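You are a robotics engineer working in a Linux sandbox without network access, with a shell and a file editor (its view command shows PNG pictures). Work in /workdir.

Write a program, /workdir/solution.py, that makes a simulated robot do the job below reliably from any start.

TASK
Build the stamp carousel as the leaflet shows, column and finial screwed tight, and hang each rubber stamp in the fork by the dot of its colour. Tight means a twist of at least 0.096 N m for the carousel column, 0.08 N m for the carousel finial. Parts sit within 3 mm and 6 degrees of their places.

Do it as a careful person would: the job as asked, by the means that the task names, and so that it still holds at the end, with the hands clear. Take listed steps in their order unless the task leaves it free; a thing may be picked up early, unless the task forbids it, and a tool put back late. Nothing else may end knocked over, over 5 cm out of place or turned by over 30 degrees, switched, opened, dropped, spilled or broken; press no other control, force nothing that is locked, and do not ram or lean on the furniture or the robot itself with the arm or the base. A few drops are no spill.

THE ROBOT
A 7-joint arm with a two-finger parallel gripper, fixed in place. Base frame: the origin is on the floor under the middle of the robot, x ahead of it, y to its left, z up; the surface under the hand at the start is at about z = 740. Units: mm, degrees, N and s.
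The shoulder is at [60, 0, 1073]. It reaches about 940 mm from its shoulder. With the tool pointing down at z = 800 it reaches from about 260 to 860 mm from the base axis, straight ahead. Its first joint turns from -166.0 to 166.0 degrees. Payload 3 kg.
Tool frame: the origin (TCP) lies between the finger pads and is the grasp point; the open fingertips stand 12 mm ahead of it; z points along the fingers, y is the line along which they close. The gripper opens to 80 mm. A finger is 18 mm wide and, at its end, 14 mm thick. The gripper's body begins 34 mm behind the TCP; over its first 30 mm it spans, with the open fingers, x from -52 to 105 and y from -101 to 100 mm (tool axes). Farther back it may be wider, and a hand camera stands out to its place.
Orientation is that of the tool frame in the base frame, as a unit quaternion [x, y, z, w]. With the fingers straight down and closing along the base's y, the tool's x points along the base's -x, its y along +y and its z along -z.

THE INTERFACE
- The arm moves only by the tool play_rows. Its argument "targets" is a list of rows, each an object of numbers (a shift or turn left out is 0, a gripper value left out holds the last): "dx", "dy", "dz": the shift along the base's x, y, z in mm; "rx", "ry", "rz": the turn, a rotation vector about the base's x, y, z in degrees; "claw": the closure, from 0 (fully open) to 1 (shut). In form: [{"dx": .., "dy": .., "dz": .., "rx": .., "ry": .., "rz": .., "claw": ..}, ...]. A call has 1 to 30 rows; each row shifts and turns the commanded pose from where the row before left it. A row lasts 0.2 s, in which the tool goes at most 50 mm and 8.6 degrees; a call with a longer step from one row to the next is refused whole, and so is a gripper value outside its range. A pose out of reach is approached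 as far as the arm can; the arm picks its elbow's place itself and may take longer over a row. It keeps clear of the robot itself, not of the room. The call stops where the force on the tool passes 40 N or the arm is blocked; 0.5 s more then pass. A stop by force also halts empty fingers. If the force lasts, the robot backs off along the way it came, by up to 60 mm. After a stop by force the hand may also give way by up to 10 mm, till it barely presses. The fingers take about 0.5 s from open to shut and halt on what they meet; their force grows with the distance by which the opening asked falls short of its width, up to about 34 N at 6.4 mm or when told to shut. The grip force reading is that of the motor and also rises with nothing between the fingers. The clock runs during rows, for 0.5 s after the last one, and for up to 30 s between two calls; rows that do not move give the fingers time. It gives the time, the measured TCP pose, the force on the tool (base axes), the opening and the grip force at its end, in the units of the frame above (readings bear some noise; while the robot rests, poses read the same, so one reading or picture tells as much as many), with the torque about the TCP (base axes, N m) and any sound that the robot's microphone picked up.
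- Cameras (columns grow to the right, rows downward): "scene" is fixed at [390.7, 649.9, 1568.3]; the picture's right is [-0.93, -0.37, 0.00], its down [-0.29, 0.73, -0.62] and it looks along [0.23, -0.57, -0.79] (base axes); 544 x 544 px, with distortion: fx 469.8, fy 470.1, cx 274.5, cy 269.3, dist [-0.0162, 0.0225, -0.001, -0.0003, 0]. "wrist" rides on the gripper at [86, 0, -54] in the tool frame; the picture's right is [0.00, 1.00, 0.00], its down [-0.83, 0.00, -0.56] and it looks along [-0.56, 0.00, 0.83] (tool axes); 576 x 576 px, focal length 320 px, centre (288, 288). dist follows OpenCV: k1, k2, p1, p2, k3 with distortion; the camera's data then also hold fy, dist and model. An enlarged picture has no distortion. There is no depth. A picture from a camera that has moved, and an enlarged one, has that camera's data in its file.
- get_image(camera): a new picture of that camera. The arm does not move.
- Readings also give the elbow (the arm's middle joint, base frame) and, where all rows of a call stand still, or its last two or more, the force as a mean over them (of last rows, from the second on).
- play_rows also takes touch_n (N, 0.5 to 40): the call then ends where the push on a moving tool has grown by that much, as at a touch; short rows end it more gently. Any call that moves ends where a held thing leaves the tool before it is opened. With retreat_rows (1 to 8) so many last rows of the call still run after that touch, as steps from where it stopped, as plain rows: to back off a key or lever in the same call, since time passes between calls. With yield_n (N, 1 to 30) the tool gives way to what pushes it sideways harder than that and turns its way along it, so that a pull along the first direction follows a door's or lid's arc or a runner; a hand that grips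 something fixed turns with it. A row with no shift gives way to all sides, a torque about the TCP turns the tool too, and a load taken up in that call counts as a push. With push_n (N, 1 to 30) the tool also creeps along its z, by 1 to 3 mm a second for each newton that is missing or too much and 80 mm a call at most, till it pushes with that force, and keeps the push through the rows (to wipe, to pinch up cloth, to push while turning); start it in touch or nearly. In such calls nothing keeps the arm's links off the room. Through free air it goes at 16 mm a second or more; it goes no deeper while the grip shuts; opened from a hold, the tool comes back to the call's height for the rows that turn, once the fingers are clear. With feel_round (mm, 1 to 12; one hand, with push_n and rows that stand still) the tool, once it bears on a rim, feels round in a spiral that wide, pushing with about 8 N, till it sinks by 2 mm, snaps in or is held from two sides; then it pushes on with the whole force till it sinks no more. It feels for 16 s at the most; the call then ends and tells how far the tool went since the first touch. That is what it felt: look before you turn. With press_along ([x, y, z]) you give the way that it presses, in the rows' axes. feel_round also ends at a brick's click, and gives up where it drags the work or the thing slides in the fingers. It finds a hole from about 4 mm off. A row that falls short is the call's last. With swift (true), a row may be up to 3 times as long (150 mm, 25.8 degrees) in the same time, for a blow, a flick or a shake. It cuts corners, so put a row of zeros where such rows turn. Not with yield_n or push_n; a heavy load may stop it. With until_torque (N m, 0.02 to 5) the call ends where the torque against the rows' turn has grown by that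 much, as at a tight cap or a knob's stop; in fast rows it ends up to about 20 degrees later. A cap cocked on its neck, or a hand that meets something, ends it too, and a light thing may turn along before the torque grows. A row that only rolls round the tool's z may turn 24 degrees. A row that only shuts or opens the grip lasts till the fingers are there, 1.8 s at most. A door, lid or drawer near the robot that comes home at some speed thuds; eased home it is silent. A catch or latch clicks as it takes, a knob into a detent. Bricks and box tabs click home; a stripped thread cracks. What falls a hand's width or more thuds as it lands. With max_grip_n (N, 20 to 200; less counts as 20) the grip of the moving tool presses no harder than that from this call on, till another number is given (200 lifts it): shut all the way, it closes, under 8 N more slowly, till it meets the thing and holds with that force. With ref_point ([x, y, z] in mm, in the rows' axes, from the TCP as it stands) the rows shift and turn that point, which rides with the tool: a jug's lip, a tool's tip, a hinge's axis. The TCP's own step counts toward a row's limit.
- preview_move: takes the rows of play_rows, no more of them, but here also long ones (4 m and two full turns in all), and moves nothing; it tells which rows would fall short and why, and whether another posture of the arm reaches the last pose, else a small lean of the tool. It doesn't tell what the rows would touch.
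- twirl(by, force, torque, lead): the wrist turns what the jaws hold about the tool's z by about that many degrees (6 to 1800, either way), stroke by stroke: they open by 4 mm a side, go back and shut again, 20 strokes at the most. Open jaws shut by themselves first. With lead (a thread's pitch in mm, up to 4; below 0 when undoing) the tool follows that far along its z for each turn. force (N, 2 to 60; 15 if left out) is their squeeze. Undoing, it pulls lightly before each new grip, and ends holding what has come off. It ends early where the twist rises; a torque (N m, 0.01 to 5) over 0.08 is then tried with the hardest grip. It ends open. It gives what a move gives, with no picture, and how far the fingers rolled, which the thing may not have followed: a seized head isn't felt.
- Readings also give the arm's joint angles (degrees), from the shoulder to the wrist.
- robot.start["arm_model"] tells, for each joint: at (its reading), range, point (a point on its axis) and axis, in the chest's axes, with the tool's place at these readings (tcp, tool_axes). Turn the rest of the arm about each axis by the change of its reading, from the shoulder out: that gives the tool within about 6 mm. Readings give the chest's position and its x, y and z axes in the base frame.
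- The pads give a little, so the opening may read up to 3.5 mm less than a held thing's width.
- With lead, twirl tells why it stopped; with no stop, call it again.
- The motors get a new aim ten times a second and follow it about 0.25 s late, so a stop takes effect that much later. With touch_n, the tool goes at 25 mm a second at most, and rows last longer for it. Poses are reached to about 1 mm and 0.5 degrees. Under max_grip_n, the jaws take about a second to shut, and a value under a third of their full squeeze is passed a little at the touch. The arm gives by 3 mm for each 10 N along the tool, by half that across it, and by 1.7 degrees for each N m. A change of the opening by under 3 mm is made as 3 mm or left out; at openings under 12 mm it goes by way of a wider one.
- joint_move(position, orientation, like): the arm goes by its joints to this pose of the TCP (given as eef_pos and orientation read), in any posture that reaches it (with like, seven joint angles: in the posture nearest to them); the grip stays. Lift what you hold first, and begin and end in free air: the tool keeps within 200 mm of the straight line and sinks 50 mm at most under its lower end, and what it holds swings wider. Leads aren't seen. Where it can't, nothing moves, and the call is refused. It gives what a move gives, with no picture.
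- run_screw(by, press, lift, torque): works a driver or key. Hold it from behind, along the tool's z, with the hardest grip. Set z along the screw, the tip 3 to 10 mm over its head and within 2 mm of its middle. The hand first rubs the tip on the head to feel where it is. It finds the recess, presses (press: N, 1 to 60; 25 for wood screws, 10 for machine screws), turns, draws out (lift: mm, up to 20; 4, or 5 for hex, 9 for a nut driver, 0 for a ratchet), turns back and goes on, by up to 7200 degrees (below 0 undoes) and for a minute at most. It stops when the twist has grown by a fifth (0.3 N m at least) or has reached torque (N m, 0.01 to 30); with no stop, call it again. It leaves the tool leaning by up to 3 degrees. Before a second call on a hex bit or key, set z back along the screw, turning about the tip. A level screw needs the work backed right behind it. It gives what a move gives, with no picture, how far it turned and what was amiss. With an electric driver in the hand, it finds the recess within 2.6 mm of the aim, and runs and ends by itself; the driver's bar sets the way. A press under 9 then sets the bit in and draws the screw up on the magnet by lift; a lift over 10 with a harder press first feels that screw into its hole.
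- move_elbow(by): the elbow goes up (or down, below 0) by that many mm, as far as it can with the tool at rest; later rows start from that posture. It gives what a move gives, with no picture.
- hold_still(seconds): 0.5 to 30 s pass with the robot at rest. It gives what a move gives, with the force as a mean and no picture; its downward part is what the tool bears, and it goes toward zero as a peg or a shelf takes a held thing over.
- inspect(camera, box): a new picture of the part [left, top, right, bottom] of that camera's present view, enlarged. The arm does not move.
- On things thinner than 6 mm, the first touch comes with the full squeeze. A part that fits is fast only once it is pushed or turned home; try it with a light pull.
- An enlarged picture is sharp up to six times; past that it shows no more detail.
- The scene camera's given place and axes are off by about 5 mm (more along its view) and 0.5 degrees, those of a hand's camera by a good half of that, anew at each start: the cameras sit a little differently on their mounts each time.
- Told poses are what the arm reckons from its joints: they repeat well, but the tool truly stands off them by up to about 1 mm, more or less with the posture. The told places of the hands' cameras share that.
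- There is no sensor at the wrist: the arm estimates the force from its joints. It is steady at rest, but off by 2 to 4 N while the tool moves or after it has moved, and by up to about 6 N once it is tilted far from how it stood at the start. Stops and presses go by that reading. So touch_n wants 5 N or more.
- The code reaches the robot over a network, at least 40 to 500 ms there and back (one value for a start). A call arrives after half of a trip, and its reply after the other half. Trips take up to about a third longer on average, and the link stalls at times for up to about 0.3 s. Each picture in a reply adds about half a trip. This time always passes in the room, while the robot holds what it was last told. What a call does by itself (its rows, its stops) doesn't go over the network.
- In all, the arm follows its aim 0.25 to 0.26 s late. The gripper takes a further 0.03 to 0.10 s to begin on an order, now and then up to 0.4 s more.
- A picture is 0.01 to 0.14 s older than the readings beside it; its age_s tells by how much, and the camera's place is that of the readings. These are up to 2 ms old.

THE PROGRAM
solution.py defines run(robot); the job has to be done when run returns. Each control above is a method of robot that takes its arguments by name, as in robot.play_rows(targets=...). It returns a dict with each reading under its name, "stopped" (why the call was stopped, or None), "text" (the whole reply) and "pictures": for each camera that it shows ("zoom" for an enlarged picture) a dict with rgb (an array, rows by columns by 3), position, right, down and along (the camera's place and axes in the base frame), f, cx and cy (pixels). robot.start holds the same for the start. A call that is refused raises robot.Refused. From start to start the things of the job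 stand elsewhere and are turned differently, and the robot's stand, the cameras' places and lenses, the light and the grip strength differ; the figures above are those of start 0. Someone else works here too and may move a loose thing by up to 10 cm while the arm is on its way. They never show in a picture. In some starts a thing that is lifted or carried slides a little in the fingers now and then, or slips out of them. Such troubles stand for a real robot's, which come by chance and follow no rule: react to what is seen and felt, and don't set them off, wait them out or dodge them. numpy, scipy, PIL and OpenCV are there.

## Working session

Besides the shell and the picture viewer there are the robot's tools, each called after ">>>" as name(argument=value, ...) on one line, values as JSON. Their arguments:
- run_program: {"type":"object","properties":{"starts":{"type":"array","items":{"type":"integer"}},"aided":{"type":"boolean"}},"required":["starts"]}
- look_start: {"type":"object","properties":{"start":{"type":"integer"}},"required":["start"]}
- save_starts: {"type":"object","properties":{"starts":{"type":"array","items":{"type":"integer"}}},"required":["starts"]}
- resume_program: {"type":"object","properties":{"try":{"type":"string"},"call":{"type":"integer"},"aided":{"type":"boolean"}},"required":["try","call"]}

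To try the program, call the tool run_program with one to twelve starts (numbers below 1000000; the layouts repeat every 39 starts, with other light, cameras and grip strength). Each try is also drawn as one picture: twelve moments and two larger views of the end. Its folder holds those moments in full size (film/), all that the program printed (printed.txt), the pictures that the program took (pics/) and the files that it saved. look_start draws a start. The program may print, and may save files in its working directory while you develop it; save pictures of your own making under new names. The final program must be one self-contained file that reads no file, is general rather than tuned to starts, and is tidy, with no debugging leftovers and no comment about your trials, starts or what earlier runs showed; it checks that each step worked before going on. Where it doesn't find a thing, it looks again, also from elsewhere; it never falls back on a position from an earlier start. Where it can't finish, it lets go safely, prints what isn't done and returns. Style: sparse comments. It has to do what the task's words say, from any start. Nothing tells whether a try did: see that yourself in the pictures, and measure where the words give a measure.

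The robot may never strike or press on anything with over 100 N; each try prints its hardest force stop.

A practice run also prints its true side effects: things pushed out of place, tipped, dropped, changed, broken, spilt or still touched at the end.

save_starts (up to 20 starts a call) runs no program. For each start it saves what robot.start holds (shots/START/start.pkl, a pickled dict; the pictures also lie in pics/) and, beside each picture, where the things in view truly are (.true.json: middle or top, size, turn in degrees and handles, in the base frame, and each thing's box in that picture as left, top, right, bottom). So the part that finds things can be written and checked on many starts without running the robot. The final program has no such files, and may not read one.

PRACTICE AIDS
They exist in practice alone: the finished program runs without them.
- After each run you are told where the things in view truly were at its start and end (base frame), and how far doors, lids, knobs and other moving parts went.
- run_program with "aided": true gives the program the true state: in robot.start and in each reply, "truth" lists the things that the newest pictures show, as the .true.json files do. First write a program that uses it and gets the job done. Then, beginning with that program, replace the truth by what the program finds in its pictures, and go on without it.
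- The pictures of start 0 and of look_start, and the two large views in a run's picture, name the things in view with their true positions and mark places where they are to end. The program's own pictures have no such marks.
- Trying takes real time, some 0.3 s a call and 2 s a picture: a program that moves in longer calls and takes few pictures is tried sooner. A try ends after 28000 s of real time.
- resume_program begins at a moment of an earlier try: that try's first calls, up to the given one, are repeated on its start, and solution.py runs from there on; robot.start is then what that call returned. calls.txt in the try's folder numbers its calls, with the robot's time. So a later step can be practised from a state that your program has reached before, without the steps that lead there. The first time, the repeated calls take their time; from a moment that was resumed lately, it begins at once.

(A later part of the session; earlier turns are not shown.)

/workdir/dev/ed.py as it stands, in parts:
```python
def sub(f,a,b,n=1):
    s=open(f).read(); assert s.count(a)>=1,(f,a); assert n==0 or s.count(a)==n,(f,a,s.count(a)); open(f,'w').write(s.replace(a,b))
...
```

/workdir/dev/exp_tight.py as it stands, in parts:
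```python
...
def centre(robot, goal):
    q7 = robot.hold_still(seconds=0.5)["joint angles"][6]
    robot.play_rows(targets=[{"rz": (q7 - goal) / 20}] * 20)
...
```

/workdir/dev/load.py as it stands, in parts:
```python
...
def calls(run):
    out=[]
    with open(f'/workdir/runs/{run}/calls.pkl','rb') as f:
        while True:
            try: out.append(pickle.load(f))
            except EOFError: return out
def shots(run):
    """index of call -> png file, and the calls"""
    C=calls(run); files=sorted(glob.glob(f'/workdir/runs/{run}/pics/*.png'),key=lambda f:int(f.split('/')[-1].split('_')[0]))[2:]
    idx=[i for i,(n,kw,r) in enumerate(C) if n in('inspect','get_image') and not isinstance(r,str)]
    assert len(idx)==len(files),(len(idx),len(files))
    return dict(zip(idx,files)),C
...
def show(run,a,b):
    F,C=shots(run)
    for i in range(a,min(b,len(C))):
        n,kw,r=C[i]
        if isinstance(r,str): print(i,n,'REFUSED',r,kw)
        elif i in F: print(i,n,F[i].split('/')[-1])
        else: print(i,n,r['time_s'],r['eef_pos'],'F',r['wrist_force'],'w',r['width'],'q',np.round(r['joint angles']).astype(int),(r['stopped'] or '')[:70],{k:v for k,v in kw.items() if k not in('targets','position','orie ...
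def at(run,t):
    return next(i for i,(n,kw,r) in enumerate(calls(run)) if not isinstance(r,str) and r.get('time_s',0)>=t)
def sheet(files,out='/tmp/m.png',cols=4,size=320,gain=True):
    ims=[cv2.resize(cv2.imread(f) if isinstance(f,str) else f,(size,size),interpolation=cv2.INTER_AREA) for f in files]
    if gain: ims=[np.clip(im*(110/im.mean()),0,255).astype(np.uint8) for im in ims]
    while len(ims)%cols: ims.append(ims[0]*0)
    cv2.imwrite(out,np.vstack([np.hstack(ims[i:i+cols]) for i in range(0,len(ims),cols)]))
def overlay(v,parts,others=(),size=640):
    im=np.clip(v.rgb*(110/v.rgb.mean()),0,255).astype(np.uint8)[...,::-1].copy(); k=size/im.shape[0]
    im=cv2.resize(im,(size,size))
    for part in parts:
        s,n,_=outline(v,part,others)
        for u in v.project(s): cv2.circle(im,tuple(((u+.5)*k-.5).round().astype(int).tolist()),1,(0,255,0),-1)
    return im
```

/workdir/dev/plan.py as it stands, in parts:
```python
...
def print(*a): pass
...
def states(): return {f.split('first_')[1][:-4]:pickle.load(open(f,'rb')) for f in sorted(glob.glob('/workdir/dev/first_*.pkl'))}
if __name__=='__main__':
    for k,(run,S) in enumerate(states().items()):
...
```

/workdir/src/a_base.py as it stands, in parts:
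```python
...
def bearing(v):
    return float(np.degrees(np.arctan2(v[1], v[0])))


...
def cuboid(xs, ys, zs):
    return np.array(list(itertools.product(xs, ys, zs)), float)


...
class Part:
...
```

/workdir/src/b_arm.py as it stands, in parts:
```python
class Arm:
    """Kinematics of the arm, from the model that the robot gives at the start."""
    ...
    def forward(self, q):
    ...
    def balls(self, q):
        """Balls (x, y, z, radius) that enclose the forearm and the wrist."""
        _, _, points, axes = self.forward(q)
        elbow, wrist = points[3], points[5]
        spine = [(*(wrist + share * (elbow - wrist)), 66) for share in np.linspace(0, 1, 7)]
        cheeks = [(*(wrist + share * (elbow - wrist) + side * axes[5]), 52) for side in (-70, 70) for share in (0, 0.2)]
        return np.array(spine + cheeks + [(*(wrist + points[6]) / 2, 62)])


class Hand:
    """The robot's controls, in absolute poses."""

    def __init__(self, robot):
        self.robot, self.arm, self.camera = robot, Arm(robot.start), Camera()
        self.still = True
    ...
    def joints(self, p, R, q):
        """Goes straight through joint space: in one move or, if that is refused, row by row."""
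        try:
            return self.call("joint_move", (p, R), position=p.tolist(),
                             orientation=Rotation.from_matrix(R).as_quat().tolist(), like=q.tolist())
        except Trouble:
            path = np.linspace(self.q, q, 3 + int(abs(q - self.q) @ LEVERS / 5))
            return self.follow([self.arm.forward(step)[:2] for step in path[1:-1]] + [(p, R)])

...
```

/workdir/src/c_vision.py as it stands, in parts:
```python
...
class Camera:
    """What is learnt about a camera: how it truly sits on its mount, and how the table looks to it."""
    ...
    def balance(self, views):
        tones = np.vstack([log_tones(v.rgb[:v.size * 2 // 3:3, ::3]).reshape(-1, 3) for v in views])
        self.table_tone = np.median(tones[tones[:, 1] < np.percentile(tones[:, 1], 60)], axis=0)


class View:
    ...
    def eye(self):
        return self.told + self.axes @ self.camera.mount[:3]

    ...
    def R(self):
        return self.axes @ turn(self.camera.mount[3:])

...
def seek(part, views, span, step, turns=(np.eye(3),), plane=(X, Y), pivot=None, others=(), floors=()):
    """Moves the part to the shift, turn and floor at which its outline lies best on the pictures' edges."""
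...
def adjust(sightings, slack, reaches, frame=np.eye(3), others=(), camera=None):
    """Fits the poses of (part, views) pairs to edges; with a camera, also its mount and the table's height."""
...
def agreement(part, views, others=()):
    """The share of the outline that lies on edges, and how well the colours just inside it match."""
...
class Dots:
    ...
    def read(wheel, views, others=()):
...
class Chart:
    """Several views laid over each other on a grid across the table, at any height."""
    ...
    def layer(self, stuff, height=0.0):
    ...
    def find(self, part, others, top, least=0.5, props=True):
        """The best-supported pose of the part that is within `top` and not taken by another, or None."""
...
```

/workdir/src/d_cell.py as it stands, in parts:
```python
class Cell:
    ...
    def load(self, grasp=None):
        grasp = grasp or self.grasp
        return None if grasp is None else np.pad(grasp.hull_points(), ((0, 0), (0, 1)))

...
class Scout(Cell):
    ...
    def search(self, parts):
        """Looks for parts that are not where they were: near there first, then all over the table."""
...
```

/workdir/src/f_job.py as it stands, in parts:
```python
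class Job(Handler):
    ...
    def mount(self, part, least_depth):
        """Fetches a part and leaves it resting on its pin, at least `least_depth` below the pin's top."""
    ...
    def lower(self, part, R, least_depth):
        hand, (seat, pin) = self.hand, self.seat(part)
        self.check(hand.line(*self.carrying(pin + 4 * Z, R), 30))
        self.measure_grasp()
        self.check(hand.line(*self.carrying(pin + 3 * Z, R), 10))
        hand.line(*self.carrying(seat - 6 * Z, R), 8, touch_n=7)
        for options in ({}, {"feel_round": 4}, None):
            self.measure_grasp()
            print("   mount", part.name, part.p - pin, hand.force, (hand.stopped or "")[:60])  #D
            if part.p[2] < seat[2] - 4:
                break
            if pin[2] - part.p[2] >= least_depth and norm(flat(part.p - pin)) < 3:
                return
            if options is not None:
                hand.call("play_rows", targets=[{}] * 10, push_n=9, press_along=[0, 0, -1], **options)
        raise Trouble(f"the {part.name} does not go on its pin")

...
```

View /tmp/m.png

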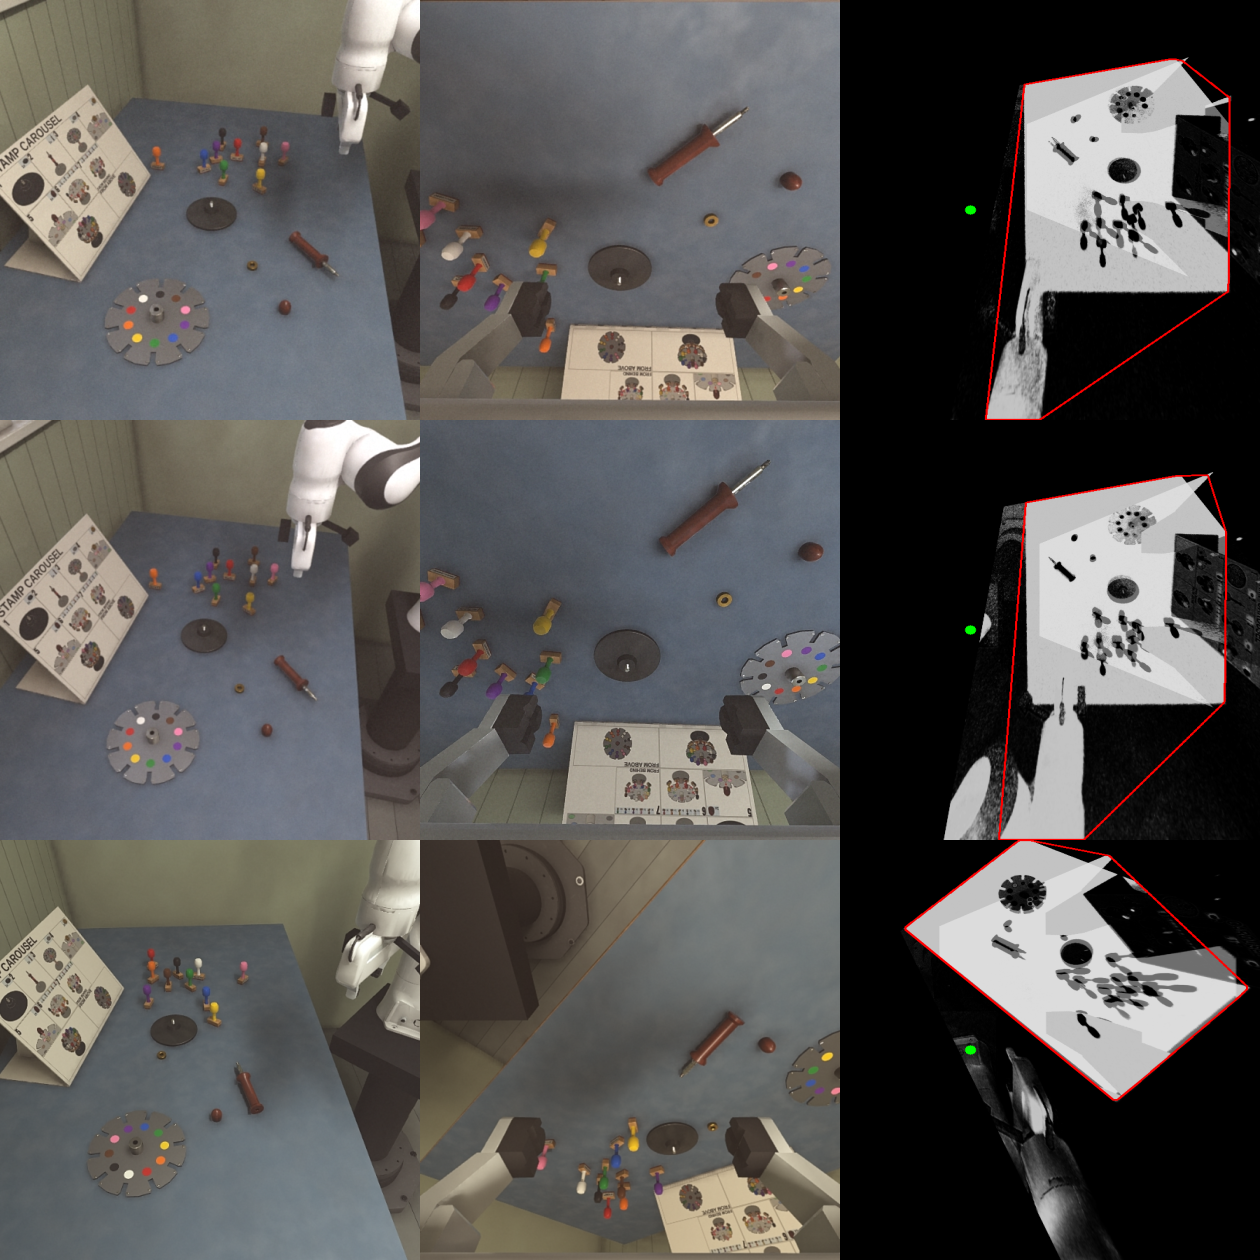

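```bash
cd /workdir && export OMP_NUM_THREADS=1 && cat >> dev/load.py <<'E'
def pic(f,cam=None,width=80):
    """View from a saved picture of any run"""
    p=json.load(open(f[:-4]+'.json')); p['rgb']=cv2.imread(f)[...,::-1]
    return View(p,cam or Camera(),width)
def pics(run): return sorted(glob.glob(f'/workdir/runs/{run}/pics/*.png'),key=lambda f:int(f.split('/')[-1].split('_')[0]))
E
python3 - <<'E'
exec(open('dev/load.py').read())
F=pics('048_start143')
for f in F[2:30]:
    v=pic(f); print(f.split('/')[-1], v.hand_p.round(), round(bearing(v.hand_p-60*X)))
sheet([F[6],F[7],F[15],F[16],F[17],F[18]],cols=3,size=420)
E
```

```text
003_wrist.png [ 330.  347. 1130.] 52
007_wrist.png [ 455.  193. 1130.] 26
011_wrist.png [ 500.    1. 1130.] 0
014_wrist.png [ 455. -192. 1130.] -26
018_wrist.png [ 330. -346. 1130.] -52
023_wrist.png [ 331. -347. 1131.] -52
026_wrist.png [ 455. -193. 1130.] -26
030_wrist.png [ 499.    0. 1130.] 0
034_wrist.png [ 455.  192. 1130.] 26
037_wrist.png [ 331.  346. 1129.] 52
041_wrist.png [ 557.  403. 1075.] 39
045_wrist.png [ 683.  145. 1075.] 13
048_wrist.png [ 683. -143. 1075.] -13
052_wrist.png [ 557. -402. 1075.] -39
057_wrist.png [ 330. -347. 1130.] -52
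060_wrist.png [ 455. -193. 1130.] -26
064_wrist.png [ 499.   -0. 1130.] 0
067_wrist.png [ 455.  192. 1130.] 26
071_wrist.png [ 330.  346. 1130.] 52
075_wrist.png [ 557.  402. 1075.] 39
078_wrist.png [ 683.  143. 1075.] 13
082_wrist.png [ 683. -144. 1075.] -13
085_wrist.png [ 557. -403. 1075.] -39
090_wrist.png [ 330. -347. 1130.] -52
094_wrist.png [ 455. -193. 1130.] -26
097_wrist.png [ 499.   -0. 1130.] 0
101_wrist.png [ 455.  193. 1130.] 26
104_wrist.png [ 331.  346. 1130.] 52
```

View /tmp/m.png

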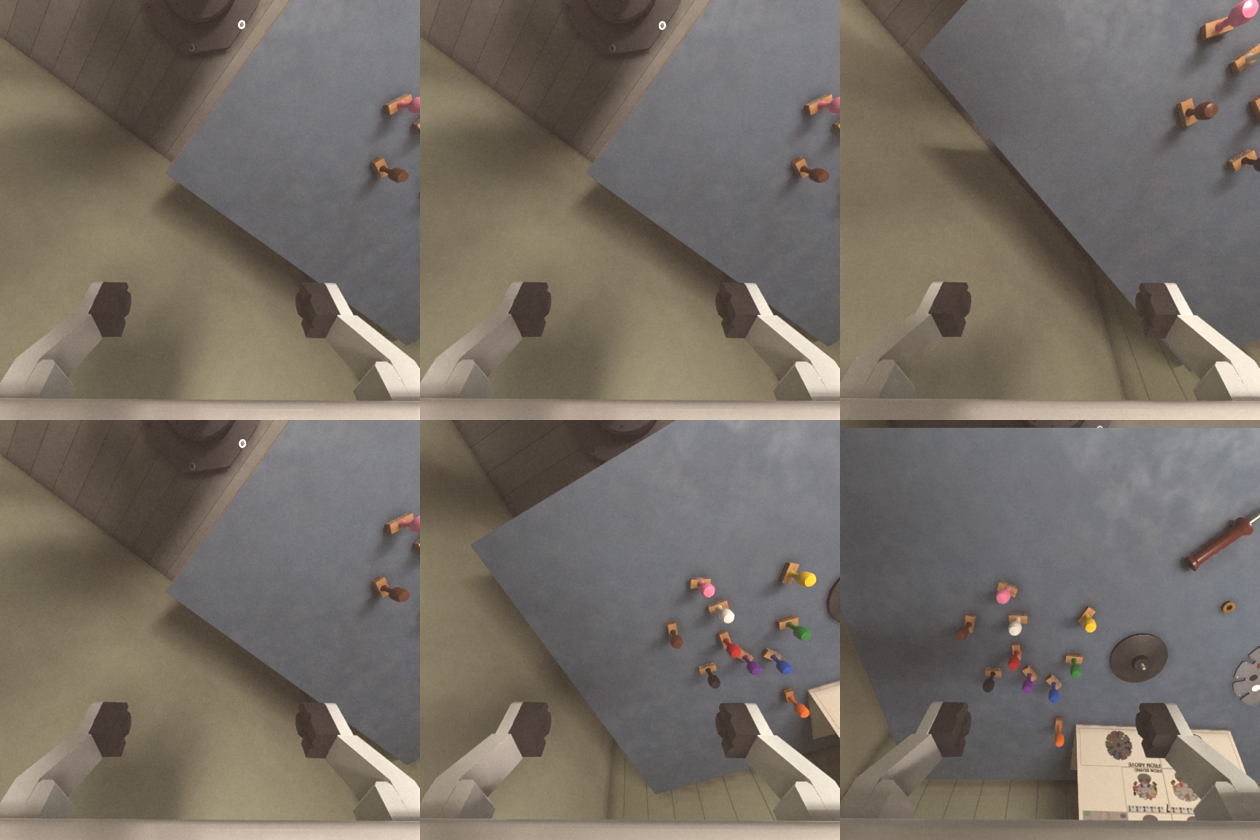

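View /workdir/runs/048_start136/film.png

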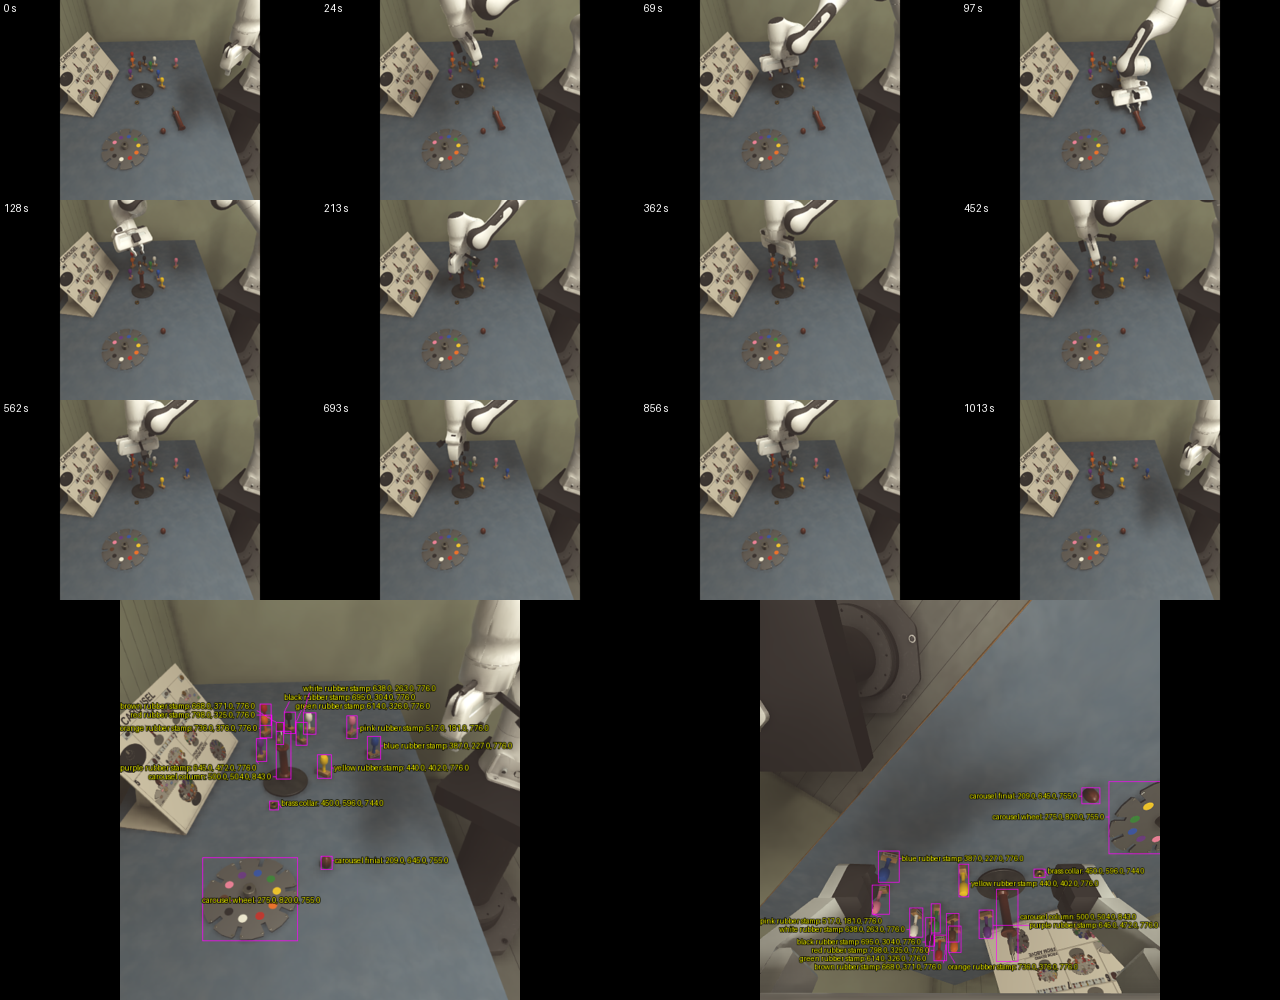

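```bash
cd /workdir && export OMP_NUM_THREADS=1 && python3 - <<'E'
exec(open('dev/load.py').read())
F=pics('048_start136')
for f in F[2:110]:
    v=pic(f); print(f.split('/')[-1][:-4], v.hand_p.round().astype(int).tolist(), int(v.f), end=' | ')
print()
# wall line in 143
F=pics('048_start143')
v=pic(F[6]); k=576/420
def back(u,w,z):
    d=v.R@np.r_[(np.array([u,w])*k-v.centre)/v.f,1]; return (v.eye+d*(z-v.eye[2])/d[2]).round()
print('wall/floor',back(0,40,0),back(160,150,0),'table',back(167,172,740),back(300,275,740))
E
sed -n '60,330p' runs/048_start136/calls.txt | awk '{printf "%s:%s ", $1,$4}' | sed 's/play_rows/R/g; s/joint_move/J/g; s/hold_still/h/g; s/get_image/G/g; s/inspect/I/g'
```

```text
003_wrist [-46, 426, 1130] 320 | 007_wrist [152, 430, 1130] 320 | 010_wrist [331, 346, 1130] 320 | 014_wrist [455, 192, 1130] 320 | 017_wrist [500, 0, 1130] 320 | 021_wrist [684, 143, 1075] 320 | 024_wrist [559, 402, 1075] 320 | 028_wrist [331, 578, 1075] 320 | 032_zoom [249, 723, 1041] 1487 | 035_zoom [217, 751, 951] 1024 | 039_zoom [241, 693, 910] 1047 | 043_zoom [289, 732, 950] 1036 | 046_zoom [246, 744, 960] 1084 | 050_zoom [503, 502, 873] 720 | 054_zoom [504, 502, 873] 726 | 057_zoom [504, 502, 873] 726 | 061_wrist [149, 554, 971] 320 | 067_zoom [255, 509, 833] 530 | 072_wrist [254, 507, 761] 320 | 078_wrist [254, 507, 837] 320 | 084_wrist [506, 500, 931] 320 | 085_wrist [506, 500, 931] 320 | 088_wrist [507, 501, 909] 320 | 093_wrist [505, 502, 896] 320 | 104_zoom [503, 502, 974] 1152 | 107_zoom [503, 501, 974] 1167 | 111_zoom [504, 502, 974] 1152 | 136_zoom [503, 504, 970] 1152 | 140_zoom [503, 504, 970] 1167 | 143_zoom [503, 504, 970] 1152 | 146_zoom [502, 505, 969] 1152 | 150_zoom [502, 504, 970] 1167 | 153_zoom [503, 505, 970] 1152 | 156_wrist [428, 388, 971] 320 | 161_zoom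 [443, 403, 873] 1182 | 167_wrist [631, 459, 971] 320 | 171_zoom [647, 472, 873] 1182 | 175_wrist [496, 348, 971] 320 | 179_zoom [511, 361, 873] 1197 | 184_zoom [511, 362, 803] 726 | 189_zoom [511, 362, 878] 743 | 194_zoom [390, 228, 832] 737 | 204_wrist [441, 578, 971] 320 | 209_zoom [451, 595, 825] 1646 | 213_zoom [451, 596, 754] 1336 | 221_wrist [439, 579, 1032] 320 | 225_wrist [439, 579, 1031] 320 | 228_wrist [440, 579, 1031] 320 | 231_zoom [502, 504, 970] 1152 | 234_zoom [502, 504, 970] 1167 | 238_zoom [502, 503, 969] 1152 | 241_zoom [502, 503, 970] 1167 | 244_zoom [502, 504, 970] 1167 | 247_zoom [502, 504, 970] 1152 | 250_wrist [500, 0, 1131] 320 | 254_wrist [456, 192, 1131] 320 | 257_wrist [331, 346, 1131] 320 | 260_wrist [152, 429, 1131] 320 | 263_wrist [-45, 426, 1132] 320 | 266_wrist [49, 639, 1076] 320 | 269_wrist [331, 580, 1076] 320 | 272_wrist [556, 403, 1076] 320 | 275_wrist [684, 145, 1077] 320 | 279_zoom [501, 504, 970] 1152 | 282_zoom [502, 503, 970] 1167 | 285_zoom [502, 504, 970] 1152 | 288_zoom [501, 504, 970] 1152 | 291_zoom [502, 503, 970] 1167 | 294_zoom [502, 504, 970] 1152 | 298_zoom [501, 504, 970] 1152 | 301_zoom [502, 504, 970] 1152 | 304_zoom [501, 504, 970] 1152 | 307_wrist [501, -1, 1131] 320 | 310_wrist [456, 192, 1131] 320 | 313_wrist [331, 346, 1131] 320 | 316_wrist [152, 430, 1132] 320 | 319_wrist [-46, 426, 1131] 320 | 323_wrist [49, 639, 1076] 320 | 326_wrist [331, 579, 1077] 320 | 329_wrist [557, 404, 1076] 320 | 332_wrist [683, 144, 1077] 320 | 335_zoom [502, 504, 970] 1167 | 338_zoom [502, 504, 970] 1167 | 341_zoom [501, 504, 970] 1152 | 344_zoom [501, 504, 970] 1167 | 348_zoom [502, 503, 970] 1167 | 351_zoom [501, 504, 970] 1152 | 354_zoom [501, 504, 970] 1167 | 357_zoom [502, 504, 970] 1167 | 360_zoom [502, 504, 970] 1152 | 363_wrist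 [501, 0, 1131] 320 | 367_wrist [456, 192, 1131] 320 | 370_wrist [331, 346, 1131] 320 | 373_wrist [152, 430, 1131] 320 | 376_wrist [-46, 426, 1131] 320 | 379_wrist [50, 639, 1077] 320 | 382_wrist [330, 581, 1076] 320 | 385_wrist [557, 403, 1077] 320 | 388_wrist [683, 144, 1076] 320 | 391_zoom [501, 504, 970] 1152 | 394_zoom [502, 503, 970] 1167 | 398_zoom [502, 504, 970] 1152 | 401_zoom [501, 504, 970] 1167 | 404_zoom [502, 504, 970] 1167 | 407_zoom [502, 504, 970] 1152 | 410_zoom [501, 504, 970] 1152 | 413_zoom [502, 504, 970] 1167 | 416_zoom [502, 504, 970] 1152 | 
wall/floor [-539. -663.    0.] [ 238. -636.    0.] table [ 300. -447.  740.] [ 712. -465.  740.]
60:G 61:R 62:R 63:R 64:h 65:G 66:R 67:J 68:R 69:h 70:G 71:G 72:R 73:h 74:G 75:R 76:R 77:h 78:G 79:R 80:R 81:R 82:R 83:J 84:R 85:R 86:h 87:I 88:J 89:h 90:I 91:J 92:h 93:I 94:R 95:J 96:R 97:R 98:R 99:twirl 100:twirl 101:twirl 102:twirl 103:R 104:R 105:R 106:R 107:R 108:R 109:R 110:J 111:R 112:h 113:I 114:J 115:h 116:I 117:J 118:h 119:I 120:J 121:h 122:I 123:J 124:h 125:I 126:J 127:h 128:I 129:J 130:h 131:G 132:R 133:J 134:R 135:h 136:I 137:R 138:J 139:R 140:h 141:G 142:R 143:J 144:h 145:I 146:J 147:R 148:h 149:G 150:R 151:J 152:h 153:I 154:R 155:R 156:h 157:I 158:R 159:R 160:R 161:h 162:I 163:R 164:J 165:R 166:h 167:I 168:R 169:R 170:R 171:R 172:R 173:J 174:R 175:h 176:G 177:R 178:J 179:R 180:h 181:I 182:R 183:R 184:h 185:I 186:R 187:R 188:R 189:R 190:J 191:R 192:h 193:G 194:J 195:h 196:G 197:J 198:h 199:G 200:J 201:h 202:I 203:J 204:h 205:I 206:J 207:h 208:I 209:J 210:h 211:I 212:J 213:h 214:I 215:J 216:h 217:I 218:J 219:h 220:G 221:J 222:h 223:G 224:J 225:h 226:G 227:J 228:h 229:G 230:J 231:h 232:G 233:J 234:h 235:G 236:J 237:h 238:G 239:J 240:h 241:G 242:J 243:h 244:G 245:J 246:h 247:I 248:J 249:h 250:I 251:J 252:h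 253:I 254:J 255:h 256:I 257:J 258:h 259:I 260:J 261:h 262:I 263:J 264:h 265:I 266:J 267:h 268:I 269:J 270:h 271:I 272:J 273:h 274:G 275:J 276:h 277:G 278:J 279:h 280:G 281:J 282:h 283:G 284:J 285:h 286:G 287:J 288:h 289:G 290:J 291:h 292:G 293:J 294:h 295:G 296:J 297:h 298:G 299:J 300:h 301:I 302:J 303:h 304:I 305:J 306:h 307:I 308:J 309:h 310:I 311:J 312:h 313:I 314:J 315:h 316:I 317:J 318:h 319:I 320:J 321:h 322:I 323:J 324:h 325:I 326:J 327:h 328:G 329:J 330:h 
```

```bash
cd /workdir && export OMP_NUM_THREADS=1 && python3 - <<'E'
exec(open('dev/load.py').read())
F={int(f.split('/')[-1].split('_')[0]):f for f in pics('048_start136')}
sheet([F[i] for i in (146,150,153,231,234,238)],cols=3,size=420)
E
cat dev/replay.py; cat dev/t_loc.py
```

```text
exec(open('/workdir/dev/load.py').read())
class Diverged(BaseException): pass
class Replay:
    class Refused(Exception): pass
    def __init__(self,run,stop=10**9):
        self.F,self.C=shots(run); self.start=self.C[0][2]; self.i=0; self.stop=stop
    def __getattr__(self,name):
        def call(**kw):
            self.i+=1
            if self.i>=min(len(self.C),self.stop): raise Diverged('end')
            n,k,r=self.C[self.i]
            if (n in('inspect','get_image'))!=(name in('inspect','get_image')) or (n not in('inspect','get_image') and n!=name): raise Diverged(f'{self.i} {n} {name}')
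            if isinstance(r,str): raise self.Refused(r)
            if self.i in self.F:
                p=dict(list(r['pictures'].values())[0]); p['rgb']=cv2.imread(self.F[self.i])[...,::-1]
                r=dict(r,pictures={'zoom':p,'wrist':p})
            return r
        return call
def old(run):
    g={}; exec(open(f'/workdir/runs/{run}/solution.py').read(),g); return g
# detection on the survey pictures of recorded runs: t_loc.py run ...   (true scores, and the best false score)
import sys,time
exec(open('/workdir/dev/load.py').read())
_p=print; print=lambda *a:None
for run in sys.argv[1:]:
    b=int(re.findall(r'\[(\d+)\]    locate',open(f'/workdir/runs/{run}/log.txt').read())[0])
    F,C=shots(run); cam=Camera(); t0=time.process_time()
    ks=[k for k in F if k<=b and C[k][0]=='get_image']; views=[view(run,k,cam,F,C) for k in ks]
    cam.balance(views)
    top=Chart(views,740,(-500,-1100),(1300,1100)).top(); found=[]; o=''
    ch=Chart(views,740,top.min(0)-60,top.max(0)+60)
    w=ch.find(Part('wheel'),[],top,0.25,False)
    h=740+adjust([(w,views)],[9,9,0,0,0,9],[8,6,4,3,2,2,1,1],camera=cam)
    ch=Chart(views,h,top.min(0)-60,top.max(0)+60)
    parts=[Part(k) for k in ('leaflet','wheel','foot','column')]+[Part('stamp',c) for c in PAINTS]+[Part('finial'),Part('collar')]
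    for part in parts:
        g=ch.find(part,found,top,props=False)
        if g is None: o+=f' {part.name} MISSING;'; continue
        found.append(g); ag=agreement(g,views,found[:-1]); o+=f" {part.name[:4]} {ag[0]*100:.0f}/{ag[1]*100:.0f}"
    o+='\n   false:'
    for part in parts[3:]:
        g=ch.find(part,found,top,0.2,props=True)
        if g is not None: ag=agreement(g,views,found); o+=f" {part.name[:4]} {ag[0]*100:.0f}/{ag[1]*100:.0f}@{g.p.round()}"
    _p(run,o,round(time.process_time()-t0,1))
```

View /tmp/m.png

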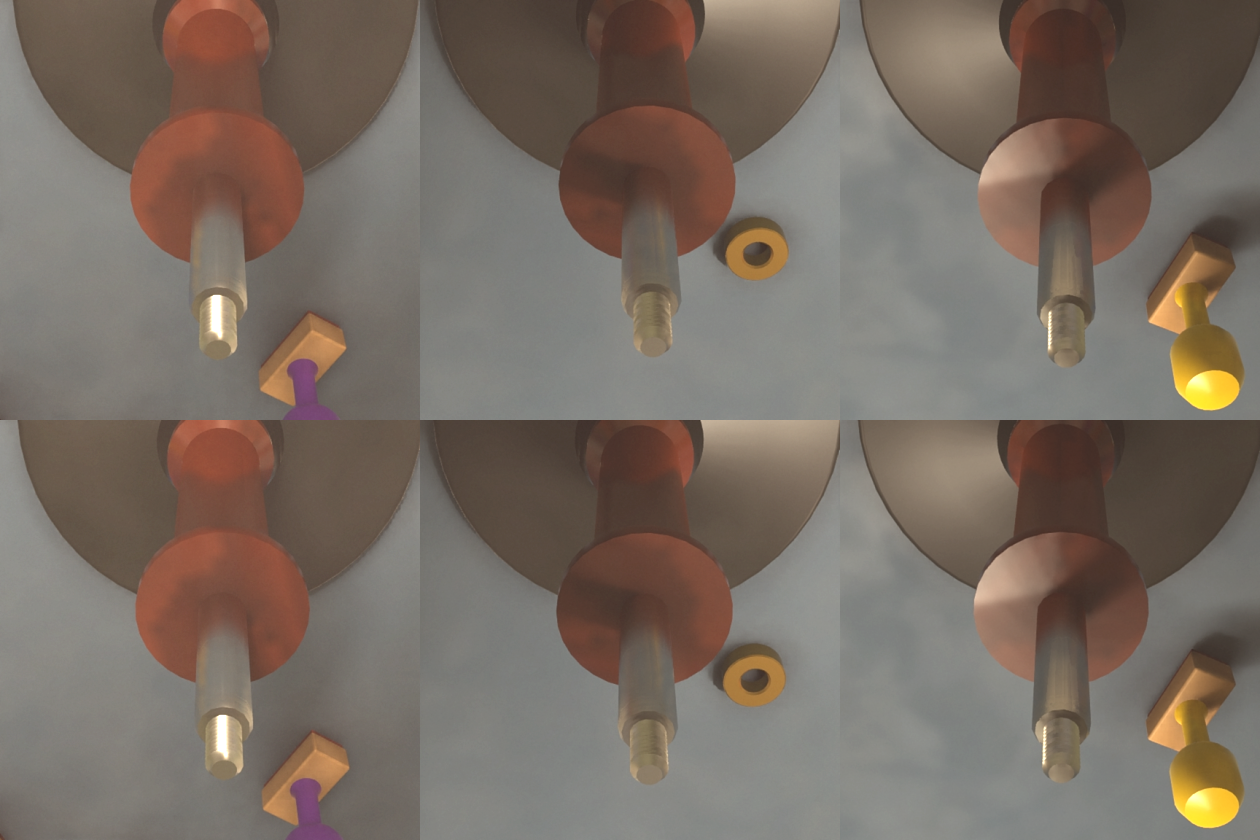

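```bash
cd /workdir && export OMP_NUM_THREADS=1 && cat > dev/t136.py <<'E'
exec(open('/workdir/dev/load.py').read())
F={int(f.split('/')[-1].split('_')[0]):f for f in pics('048_start136')[1:]}
cam=Camera(); V=lambda ks,w=80:[pic(F[k],cam,w) for k in ks]
views=V((3,7,10,14,17,21,24,28)); cam.balance(views)
top=Chart(views,740,(-500,-1100),(1300,1100)).top()
ch=Chart(views,740,top.min(0)-60,top.max(0)+60)
w=ch.find(Part('wheel'),[],top,0.25,False)
h=740+adjust([(w,views)],[9,9,0,0,0,9],[8,6,4,3,2,2,1,1],camera=cam)
h+=adjust([(w,views+V((32,35,39,43,46)))],[9,9,0,0,0,9],[4,3,2,1.5,1,.7,.6,.6],camera=cam)
print(h,cam.mount,w.p)
m0=cam.mount.copy()
col=Part('column').at((502,504,h+28))
for dm in (0,-.5,.5,-1,1):
    cam.mount=m0+[dm,0,0,0,0,0]
    row=[]
    for ks in ((104,107,111),(136,140,143),(146,150,153),(231,234,238),(241,244,247),(279,282,285)):
        vs=V(ks); t=col.at(col.p)
        seek(t,vs,8,8/6); adjust([(t,vs)],[3,3,4,.1,.1,8],[4,3,2,1.5,1,.7,.6,.6])
        row.append((round(agreement(t,vs)[0],2),t.p.round(1).tolist()))
    print(dm,*row)
cam.mount=m0
vs=V((231,234,238)); t=col.at(col.p)
seek(t,vs,8,8/6); adjust([(t,vs)],[3,3,4,.1,.1,8],[4,3,2,1.5,1,.7,.6,.6])
sheet([overlay(v,[t]) for v in vs],cols=3,size=520,gain=False)
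E
python3 dev/t136.py; grep -h "look column" runs/04[4-7]_*/log.txt runs/03[4-6]_*/log.txt | awk '{print $4}' | sort -n | awk '{a[NR]=$1} END{print NR, a[1],a[2],a[3],a[5],a[10],a[int(NR/4)],a[int(NR/2)],a[NR]}'
```

```text
741.0070057884934 [-3.95  1.72  2.37 -0.13  0.32  0.41] [276.96 820.12 741.01]
0 (np.float64(0.44), [503.7, 502.8, 773.0]) (np.float64(0.52), [502.2, 503.8, 769.8]) (np.float64(0.54), [502.1, 503.7, 769.8]) (np.float64(0.54), [502.2, 503.8, 769.8]) (np.float64(0.5), [502.3, 503.7, 769.7]) (np.float64(0.54), [502.0, 503.9, 769.7])
-0.5 (np.float64(0.36), [503.7, 504.1, 772.5]) (np.float64(0.34), [502.5, 504.0, 769.5]) (np.float64(0.37), [502.4, 503.9, 769.5]) (np.float64(0.42), [502.6, 503.8, 769.5]) (np.float64(0.42), [502.6, 503.8, 769.4]) (np.float64(0.43), [502.4, 503.9, 769.2])
0.5 (np.float64(0.59), [503.2, 502.9, 773.7]) (np.float64(0.65), [501.9, 503.7, 769.9]) (np.float64(0.71), [502.0, 503.7, 769.7]) (np.float64(0.68), [501.9, 503.7, 770.0]) (np.float64(0.69), [501.9, 503.7, 770.1]) (np.float64(0.68), [501.9, 503.7, 769.9])
-1 (np.float64(0.37), [504.4, 505.4, 771.8]) (np.float64(0.37), [503.3, 504.0, 769.6]) (np.float64(0.39), [503.2, 503.8, 769.6]) (np.float64(0.35), [503.3, 503.1, 770.8]) (np.float64(0.35), [503.2, 504.0, 769.6]) (np.float64(0.34), [501.6, 502.6, 769.7])
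1 (np.float64(0.33), [503.0, 502.6, 772.4]) (np.float64(0.59), [501.5, 503.9, 770.1]) (np.float64(0.49), [501.7, 504.1, 770.0]) (np.float64(0.59), [501.5, 503.9, 770.1]) (np.float64(0.56), [501.6, 503.9, 770.3]) (np.float64(0.54), [501.8, 504.1, 770.1])
204 0.06 0.07 0.14 0.5 0.56 0.81 0.85 0.92
```

View /tmp/m.png

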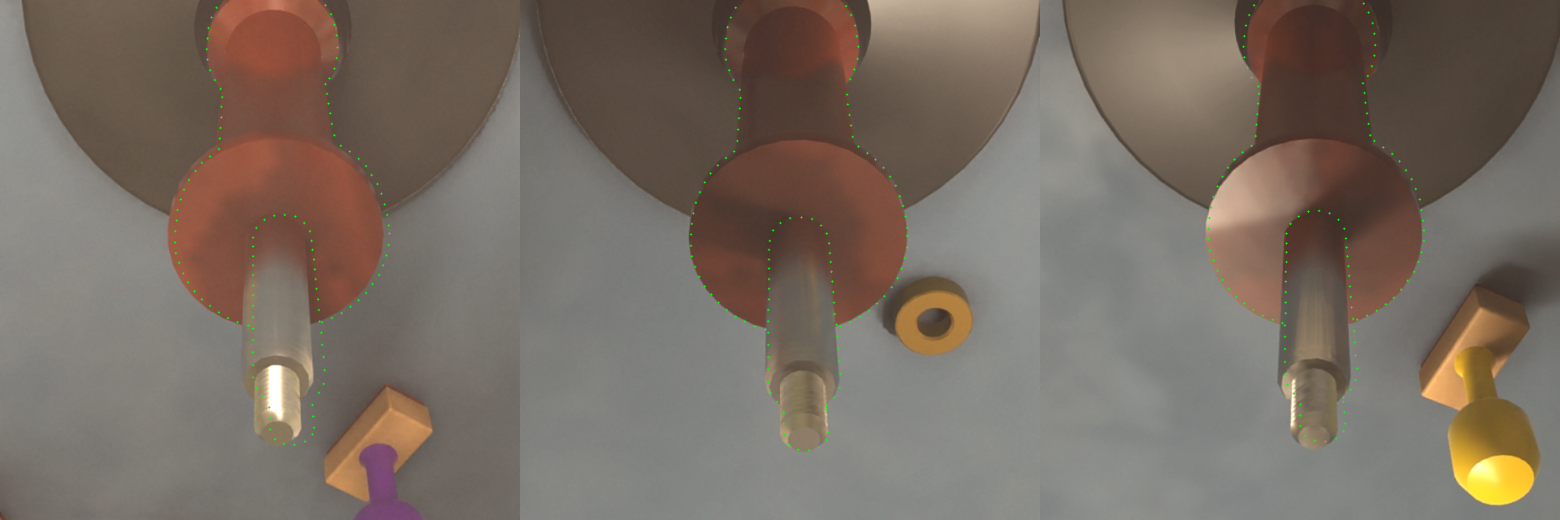

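>>> save_starts(starts=[1000,1001,1002,1003,1004,1005,1006,1007,1008,1009,1010,1011,1012,1013,1014,1015,1016,1017,1018,1019])

```text
shots/1000: start.pkl, pics/000_scene.true.json, pics/000_wrist.true.json
shots/1001: start.pkl, pics/000_scene.true.json, pics/000_wrist.true.json
shots/1002: start.pkl, pics/000_scene.true.json, pics/000_wrist.true.json
shots/1003: start.pkl, pics/000_scene.true.json, pics/000_wrist.true.json
shots/1004: start.pkl, pics/000_scene.true.json, pics/000_wrist.true.json
shots/1005: start.pkl, pics/000_scene.true.json, pics/000_wrist.true.json
shots/1006: start.pkl, pics/000_scene.true.json, pics/000_wrist.true.json
shots/1007: start.pkl, pics/000_scene.true.json, pics/000_wrist.true.json
shots/1008: start.pkl, pics/000_scene.true.json, pics/000_wrist.true.json
shots/1009: start.pkl, pics/000_scene.true.json, pics/000_wrist.true.json
shots/1010: start.pkl, pics/000_scene.true.json, pics/000_wrist.true.json
shots/1011: start.pkl, pics/000_scene.true.json, pics/000_wrist.true.json
shots/1012: start.pkl, pics/000_scene.true.json, pics/000_wrist.true.json
shots/1013: start.pkl, pics/000_scene.true.json, pics/000_wrist.true.json
shots/1014: start.pkl, pics/000_scene.true.json, pics/000_wrist.true.json
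shots/1015: start.pkl, pics/000_scene.true.json, pics/000_wrist.true.json
shots/1016: start.pkl, pics/000_scene.true.json, pics/000_wrist.true.json
shots/1017: start.pkl, pics/000_scene.true.json, pics/000_wrist.true.json
shots/1018: start.pkl, pics/000_scene.true.json, pics/000_wrist.true.json
shots/1019: start.pkl, pics/000_scene.true.json, pics/000_wrist.true.json
```

>>> save_starts(starts=[1020,1021,1022,1023,1024,1025,1026,1027,1028,1029,1030,1031,1032,1033,1034,1035,1036,1037,1038,1039])

```text
shots/1020: start.pkl, pics/000_scene.true.json, pics/000_wrist.true.json
shots/1021: start.pkl, pics/000_scene.true.json, pics/000_wrist.true.json
shots/1022: start.pkl, pics/000_scene.true.json, pics/000_wrist.true.json
shots/1023: start.pkl, pics/000_scene.true.json, pics/000_wrist.true.json
shots/1024: start.pkl, pics/000_scene.true.json, pics/000_wrist.true.json
shots/1025: start.pkl, pics/000_scene.true.json, pics/000_wrist.true.json
shots/1026: start.pkl, pics/000_scene.true.json, pics/000_wrist.true.json
shots/1027: start.pkl, pics/000_scene.true.json, pics/000_wrist.true.json
shots/1028: start.pkl, pics/000_scene.true.json, pics/000_wrist.true.json
shots/1029: start.pkl, pics/000_scene.true.json, pics/000_wrist.true.json
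shots/1030: start.pkl, pics/000_scene.true.json, pics/000_wrist.true.json
shots/1031: start.pkl, pics/000_scene.true.json, pics/000_wrist.true.json
shots/1032: start.pkl, pics/000_scene.true.json, pics/000_wrist.true.json
shots/1033: start.pkl, pics/000_scene.true.json, pics/000_wrist.true.json
shots/1034: start.pkl, pics/000_scene.true.json, pics/000_wrist.true.json
shots/1035: start.pkl, pics/000_scene.true.json, pics/000_wrist.true.json
shots/1036: start.pkl, pics/000_scene.true.json, pics/000_wrist.true.json
shots/1037: start.pkl, pics/000_scene.true.json, pics/000_wrist.true.json
shots/1038: start.pkl, pics/000_scene.true.json, pics/000_wrist.true.json
shots/1039: start.pkl, pics/000_scene.true.json, pics/000_wrist.true.json
```

```bash
cd /workdir; nproc; free -g | head -2; for r in runs/*; do [ -f $r/pics/000_scene.png ] && echo ${r##*start}; done | sort -n | uniq | wc -l; cat runs/048_start143/pics/000_scene.json; ls runs/*/calls.pkl | wc -l; cat dev/ed.py
```

```text
2
               total        used        free      shared  buff/cache   available
Mem:               3           0           3           0           0           3
95
{"position": [537.1, 1014.2, 1427.3], "right": [-0.9784, -0.2066, 0.0], "down": [-0.1302, 0.6165, -0.7765], "along": [0.1604, -0.7597, -0.6301], "f": 530.9, "cx": 274.5, "cy": 269.3, "fy": 531.3, "dist": [-0.0162, 0.0225, -0.001, -0.0003, 0], "model": "radial", "age_s": 0.041}130
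def sub(f,a,b,n=1):
    s=open(f).read(); assert s.count(a)>=1,(f,a); assert n==0 or s.count(a)==n,(f,a,s.count(a)); open(f,'w').write(s.replace(a,b))
A,B,V,D,H,J=('/workdir/src/'+n+'.py' for n in ('a_base','b_arm','c_vision','d_cell','e_handle','f_job'))
def between(f,a,b,new):
    s=open(f).read(); i=s.index(a); j=s.index(b,i) if b else len(s); open(f,'w').write(s[:i]+new+s[j:])
```

```bash
cd /workdir && export OMP_NUM_THREADS=1 && python3 - <<'E'
exec(open('dev/ed.py').read())
sub(B,'''        return np.array(spine + cheeks + [(*(wrist + points[6]) / 2, 62)])
''','''        return np.array(spine + cheeks + [(*(wrist + points[6]) / 2, 62)])

    def links(self, q):
        """Convex sets of points that enclose the whole robot."""
        tcp, _, points, _ = self.forward(q)
        joints = [self.base, points[0], points[3], points[5], tcp]
        return [np.vstack([end + cuboid(*[(-110, 110)] * 3) for end in ends]) for ends in itertools.pairwise(joints)]
''')
E
cat > dev/t_top.py <<'E'
exec(open('/workdir/dev/load.py').read())
import sys,os
def starts():
    seen=set()
    for f in sorted(glob.glob('/workdir/shots/*/start.pkl')):
        s=int(f.split('/')[-2]); seen.add(s); yield s,pickle.load(open(f,'rb'))
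    for f in sorted(glob.glob('/workdir/runs/*/calls.pkl')):
        m=re.search(r'start(\d+)/',f)
        if m and int(m[1]) not in seen:
            try: S=pickle.load(open(f,'rb'))[2]
            except Exception: continue
            if S.get('time_s',1)==0 and 'scene' in S['pictures']: seen.add(int(m[1])); yield int(m[1]),S
def first_top(S,mask=True):
    P=S['pictures']; views=[View(P['scene'],Camera()),View(P['wrist'],Camera(),S['width'])]
    for v in views: v.camera.balance([v])
    ch=Chart(views,740,(-500,-1100),(1300,1100),Arm(S).links(np.array(S['joint angles'])) if mask else ())
    return views,ch,ch.top()
def draw(ch,top):
    lay=ch.layer('table'); im=cv2.cvtColor(np.uint8(np.clip(lay,0,1)*255),cv2.COLOR_GRAY2BGR)
    cv2.polylines(im,[((top-ch.low)/3).astype(np.int32)],True,(0,0,255),3)
    cv2.circle(im,tuple(((np.array([60,0])-ch.low)/3).astype(int).tolist()),8,(0,255,0),-1)
    return np.ascontiguousarray(im[::-1])
if __name__=='__main__':
    out={}
    for s,S in starts():
        _,ch0,t0=first_top(S,False); _,ch,t=first_top(S)
        im=cv2.resize(draw(ch,t),(160,196),interpolation=cv2.INTER_AREA); cv2.putText(im,str(s),(2,190),0,.5,(0,255,255))
        out[s]=(t0,t,im)
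    pickle.dump(out,open('/tmp/tops.pkl','wb')); print(len(out))
E
time python3 dev/t_top.py && python3 - <<'E'
import pickle,numpy as np,cv2
T=pickle.load(open('/tmp/tops.pkl','rb'))
ks=sorted(T,key=lambda s:(s%39,s))
for k in ks:
    t0,t,_=T[k]; print(f"{k%39}:{k} {cv2.contourArea(t0)/1e6:.2f}>{cv2.contourArea(t)/1e6:.2f}",end=' | ')
ims=[T[k][2] for k in ks]
while len(ims)%13: ims.append(ims[0]*0)
big=np.vstack([np.hstack(ims[i:i+13]) for i in range(0,len(ims),13)])
cv2.imwrite('/tmp/m.png',cv2.resize(big,None,fx=.8,fy=.8,interpolation=cv2.INTER_AREA))
E
```

```text
113
0:0 1.07>1.00 | 0:39 0.93>0.89 | 0:1014 0.90>0.86 | 1:1 1.34>1.04 | 1:40 0.93>0.89 | 1:118 1.70>0.95 | 1:1015 1.09>1.07 | 2:2 0.93>0.93 | 2:41 1.02>0.93 | 2:1016 0.92>0.90 | 3:3 1.01>1.01 | 3:42 1.07>1.01 | 3:81 0.99>0.97 | 3:1017 1.02>0.97 | 4:4 0.96>0.92 | 4:43 1.00>0.97 | 4:1018 1.09>1.06 | 5:5 0.99>0.97 | 5:44 0.92>0.89 | 5:122 0.99>0.93 | 5:1019 0.95>0.95 | 6:6 1.03>0.96 | 6:45 1.01>0.96 | 6:1020 0.95>0.93 | 7:7 0.97>0.97 | 7:46 1.02>0.97 | 7:124 1.06>0.97 | 7:1021 1.21>1.00 | 8:8 0.97>0.85 | 8:125 1.02>1.02 | 8:1022 0.64>0.52 | 9:9 1.06>1.03 | 9:48 1.20>1.06 | 9:126 1.06>1.01 | 9:1023 1.10>1.04 | 10:10 1.02>1.01 | 10:49 0.91>0.87 | 10:127 1.00>1.00 | 10:1024 0.98>0.98 | 11:11 0.85>0.85 | 11:128 0.92>0.92 | 11:1025 0.97>0.85 | 12:12 1.22>0.94 | 12:129 1.01>0.77 | 12:1026 1.04>0.96 | 13:13 1.31>0.97 | 13:130 0.99>0.97 | 13:1027 1.28>0.97 | 14:14 1.01>0.98 | 14:131 1.00>0.98 | 14:1028 1.34>0.93 | 15:15 0.98>0.98 | 15:132 0.99>1.00 | 15:1029 1.02>0.97 | 16:16 1.51>1.22 | 16:133 1.07>1.05 | 16:1030 1.08>1.04 | 17:17 1.03>1.00 | 17:56 0.89>0.88 | 17:134 1.12>1.06 | 17:1031 0.94>0.95 | 18:18 0.97>0.92 | 18:1032 1.18>0.92 | 19:19 1.39>1.05 | 19:58 1.26>1.04 | 19:136 1.06>1.06 | 19:1033 0.98>0.98 | 20:20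 1.38>1.06 | 20:59 1.02>0.82 | 20:1034 1.00>0.84 | 21:21 1.04>1.00 | 21:1035 1.01>0.91 | 22:22 0.88>0.63 | 22:1036 1.01>0.95 | 23:23 0.92>0.88 | 23:1037 1.30>0.95 | 24:24 1.03>1.02 | 24:1038 1.28>0.97 | 25:25 1.18>1.12 | 25:1000 0.99>0.99 | 25:1039 1.04>1.04 | 26:26 1.46>0.88 | 26:65 0.91>0.88 | 26:143 1.47>0.94 | 26:1001 0.94>0.94 | 27:27 0.99>0.99 | 27:66 0.98>0.93 | 27:1002 1.05>1.05 | 28:28 1.12>0.97 | 28:67 1.10>1.02 | 28:1003 1.09>1.08 | 29:29 1.07>1.06 | 29:1004 1.04>1.04 | 30:30 1.07>0.98 | 30:1005 1.09>1.07 | 31:31 1.07>0.96 | 31:1006 0.97>0.92 | 32:32 1.02>0.96 | 32:1007 1.33>1.05 | 33:33 1.08>1.07 | 33:1008 0.96>0.96 | 34:34 0.80>0.79 | 34:1009 0.90>0.90 | 35:35 1.43>1.06 | 35:113 1.07>1.03 | 35:1010 1.03>1.02 | 36:36 1.01>1.01 | 36:1011 1.12>0.96 | 37:37 0.99>0.81 | 37:76 0.95>0.88 | 37:1012 0.92>0.80 | 38:38 0.93>0.95 | 38:1013 1.17>1.01 | 
real	0m6.628s
user	0m6.657s
sys	0m0.615s
```

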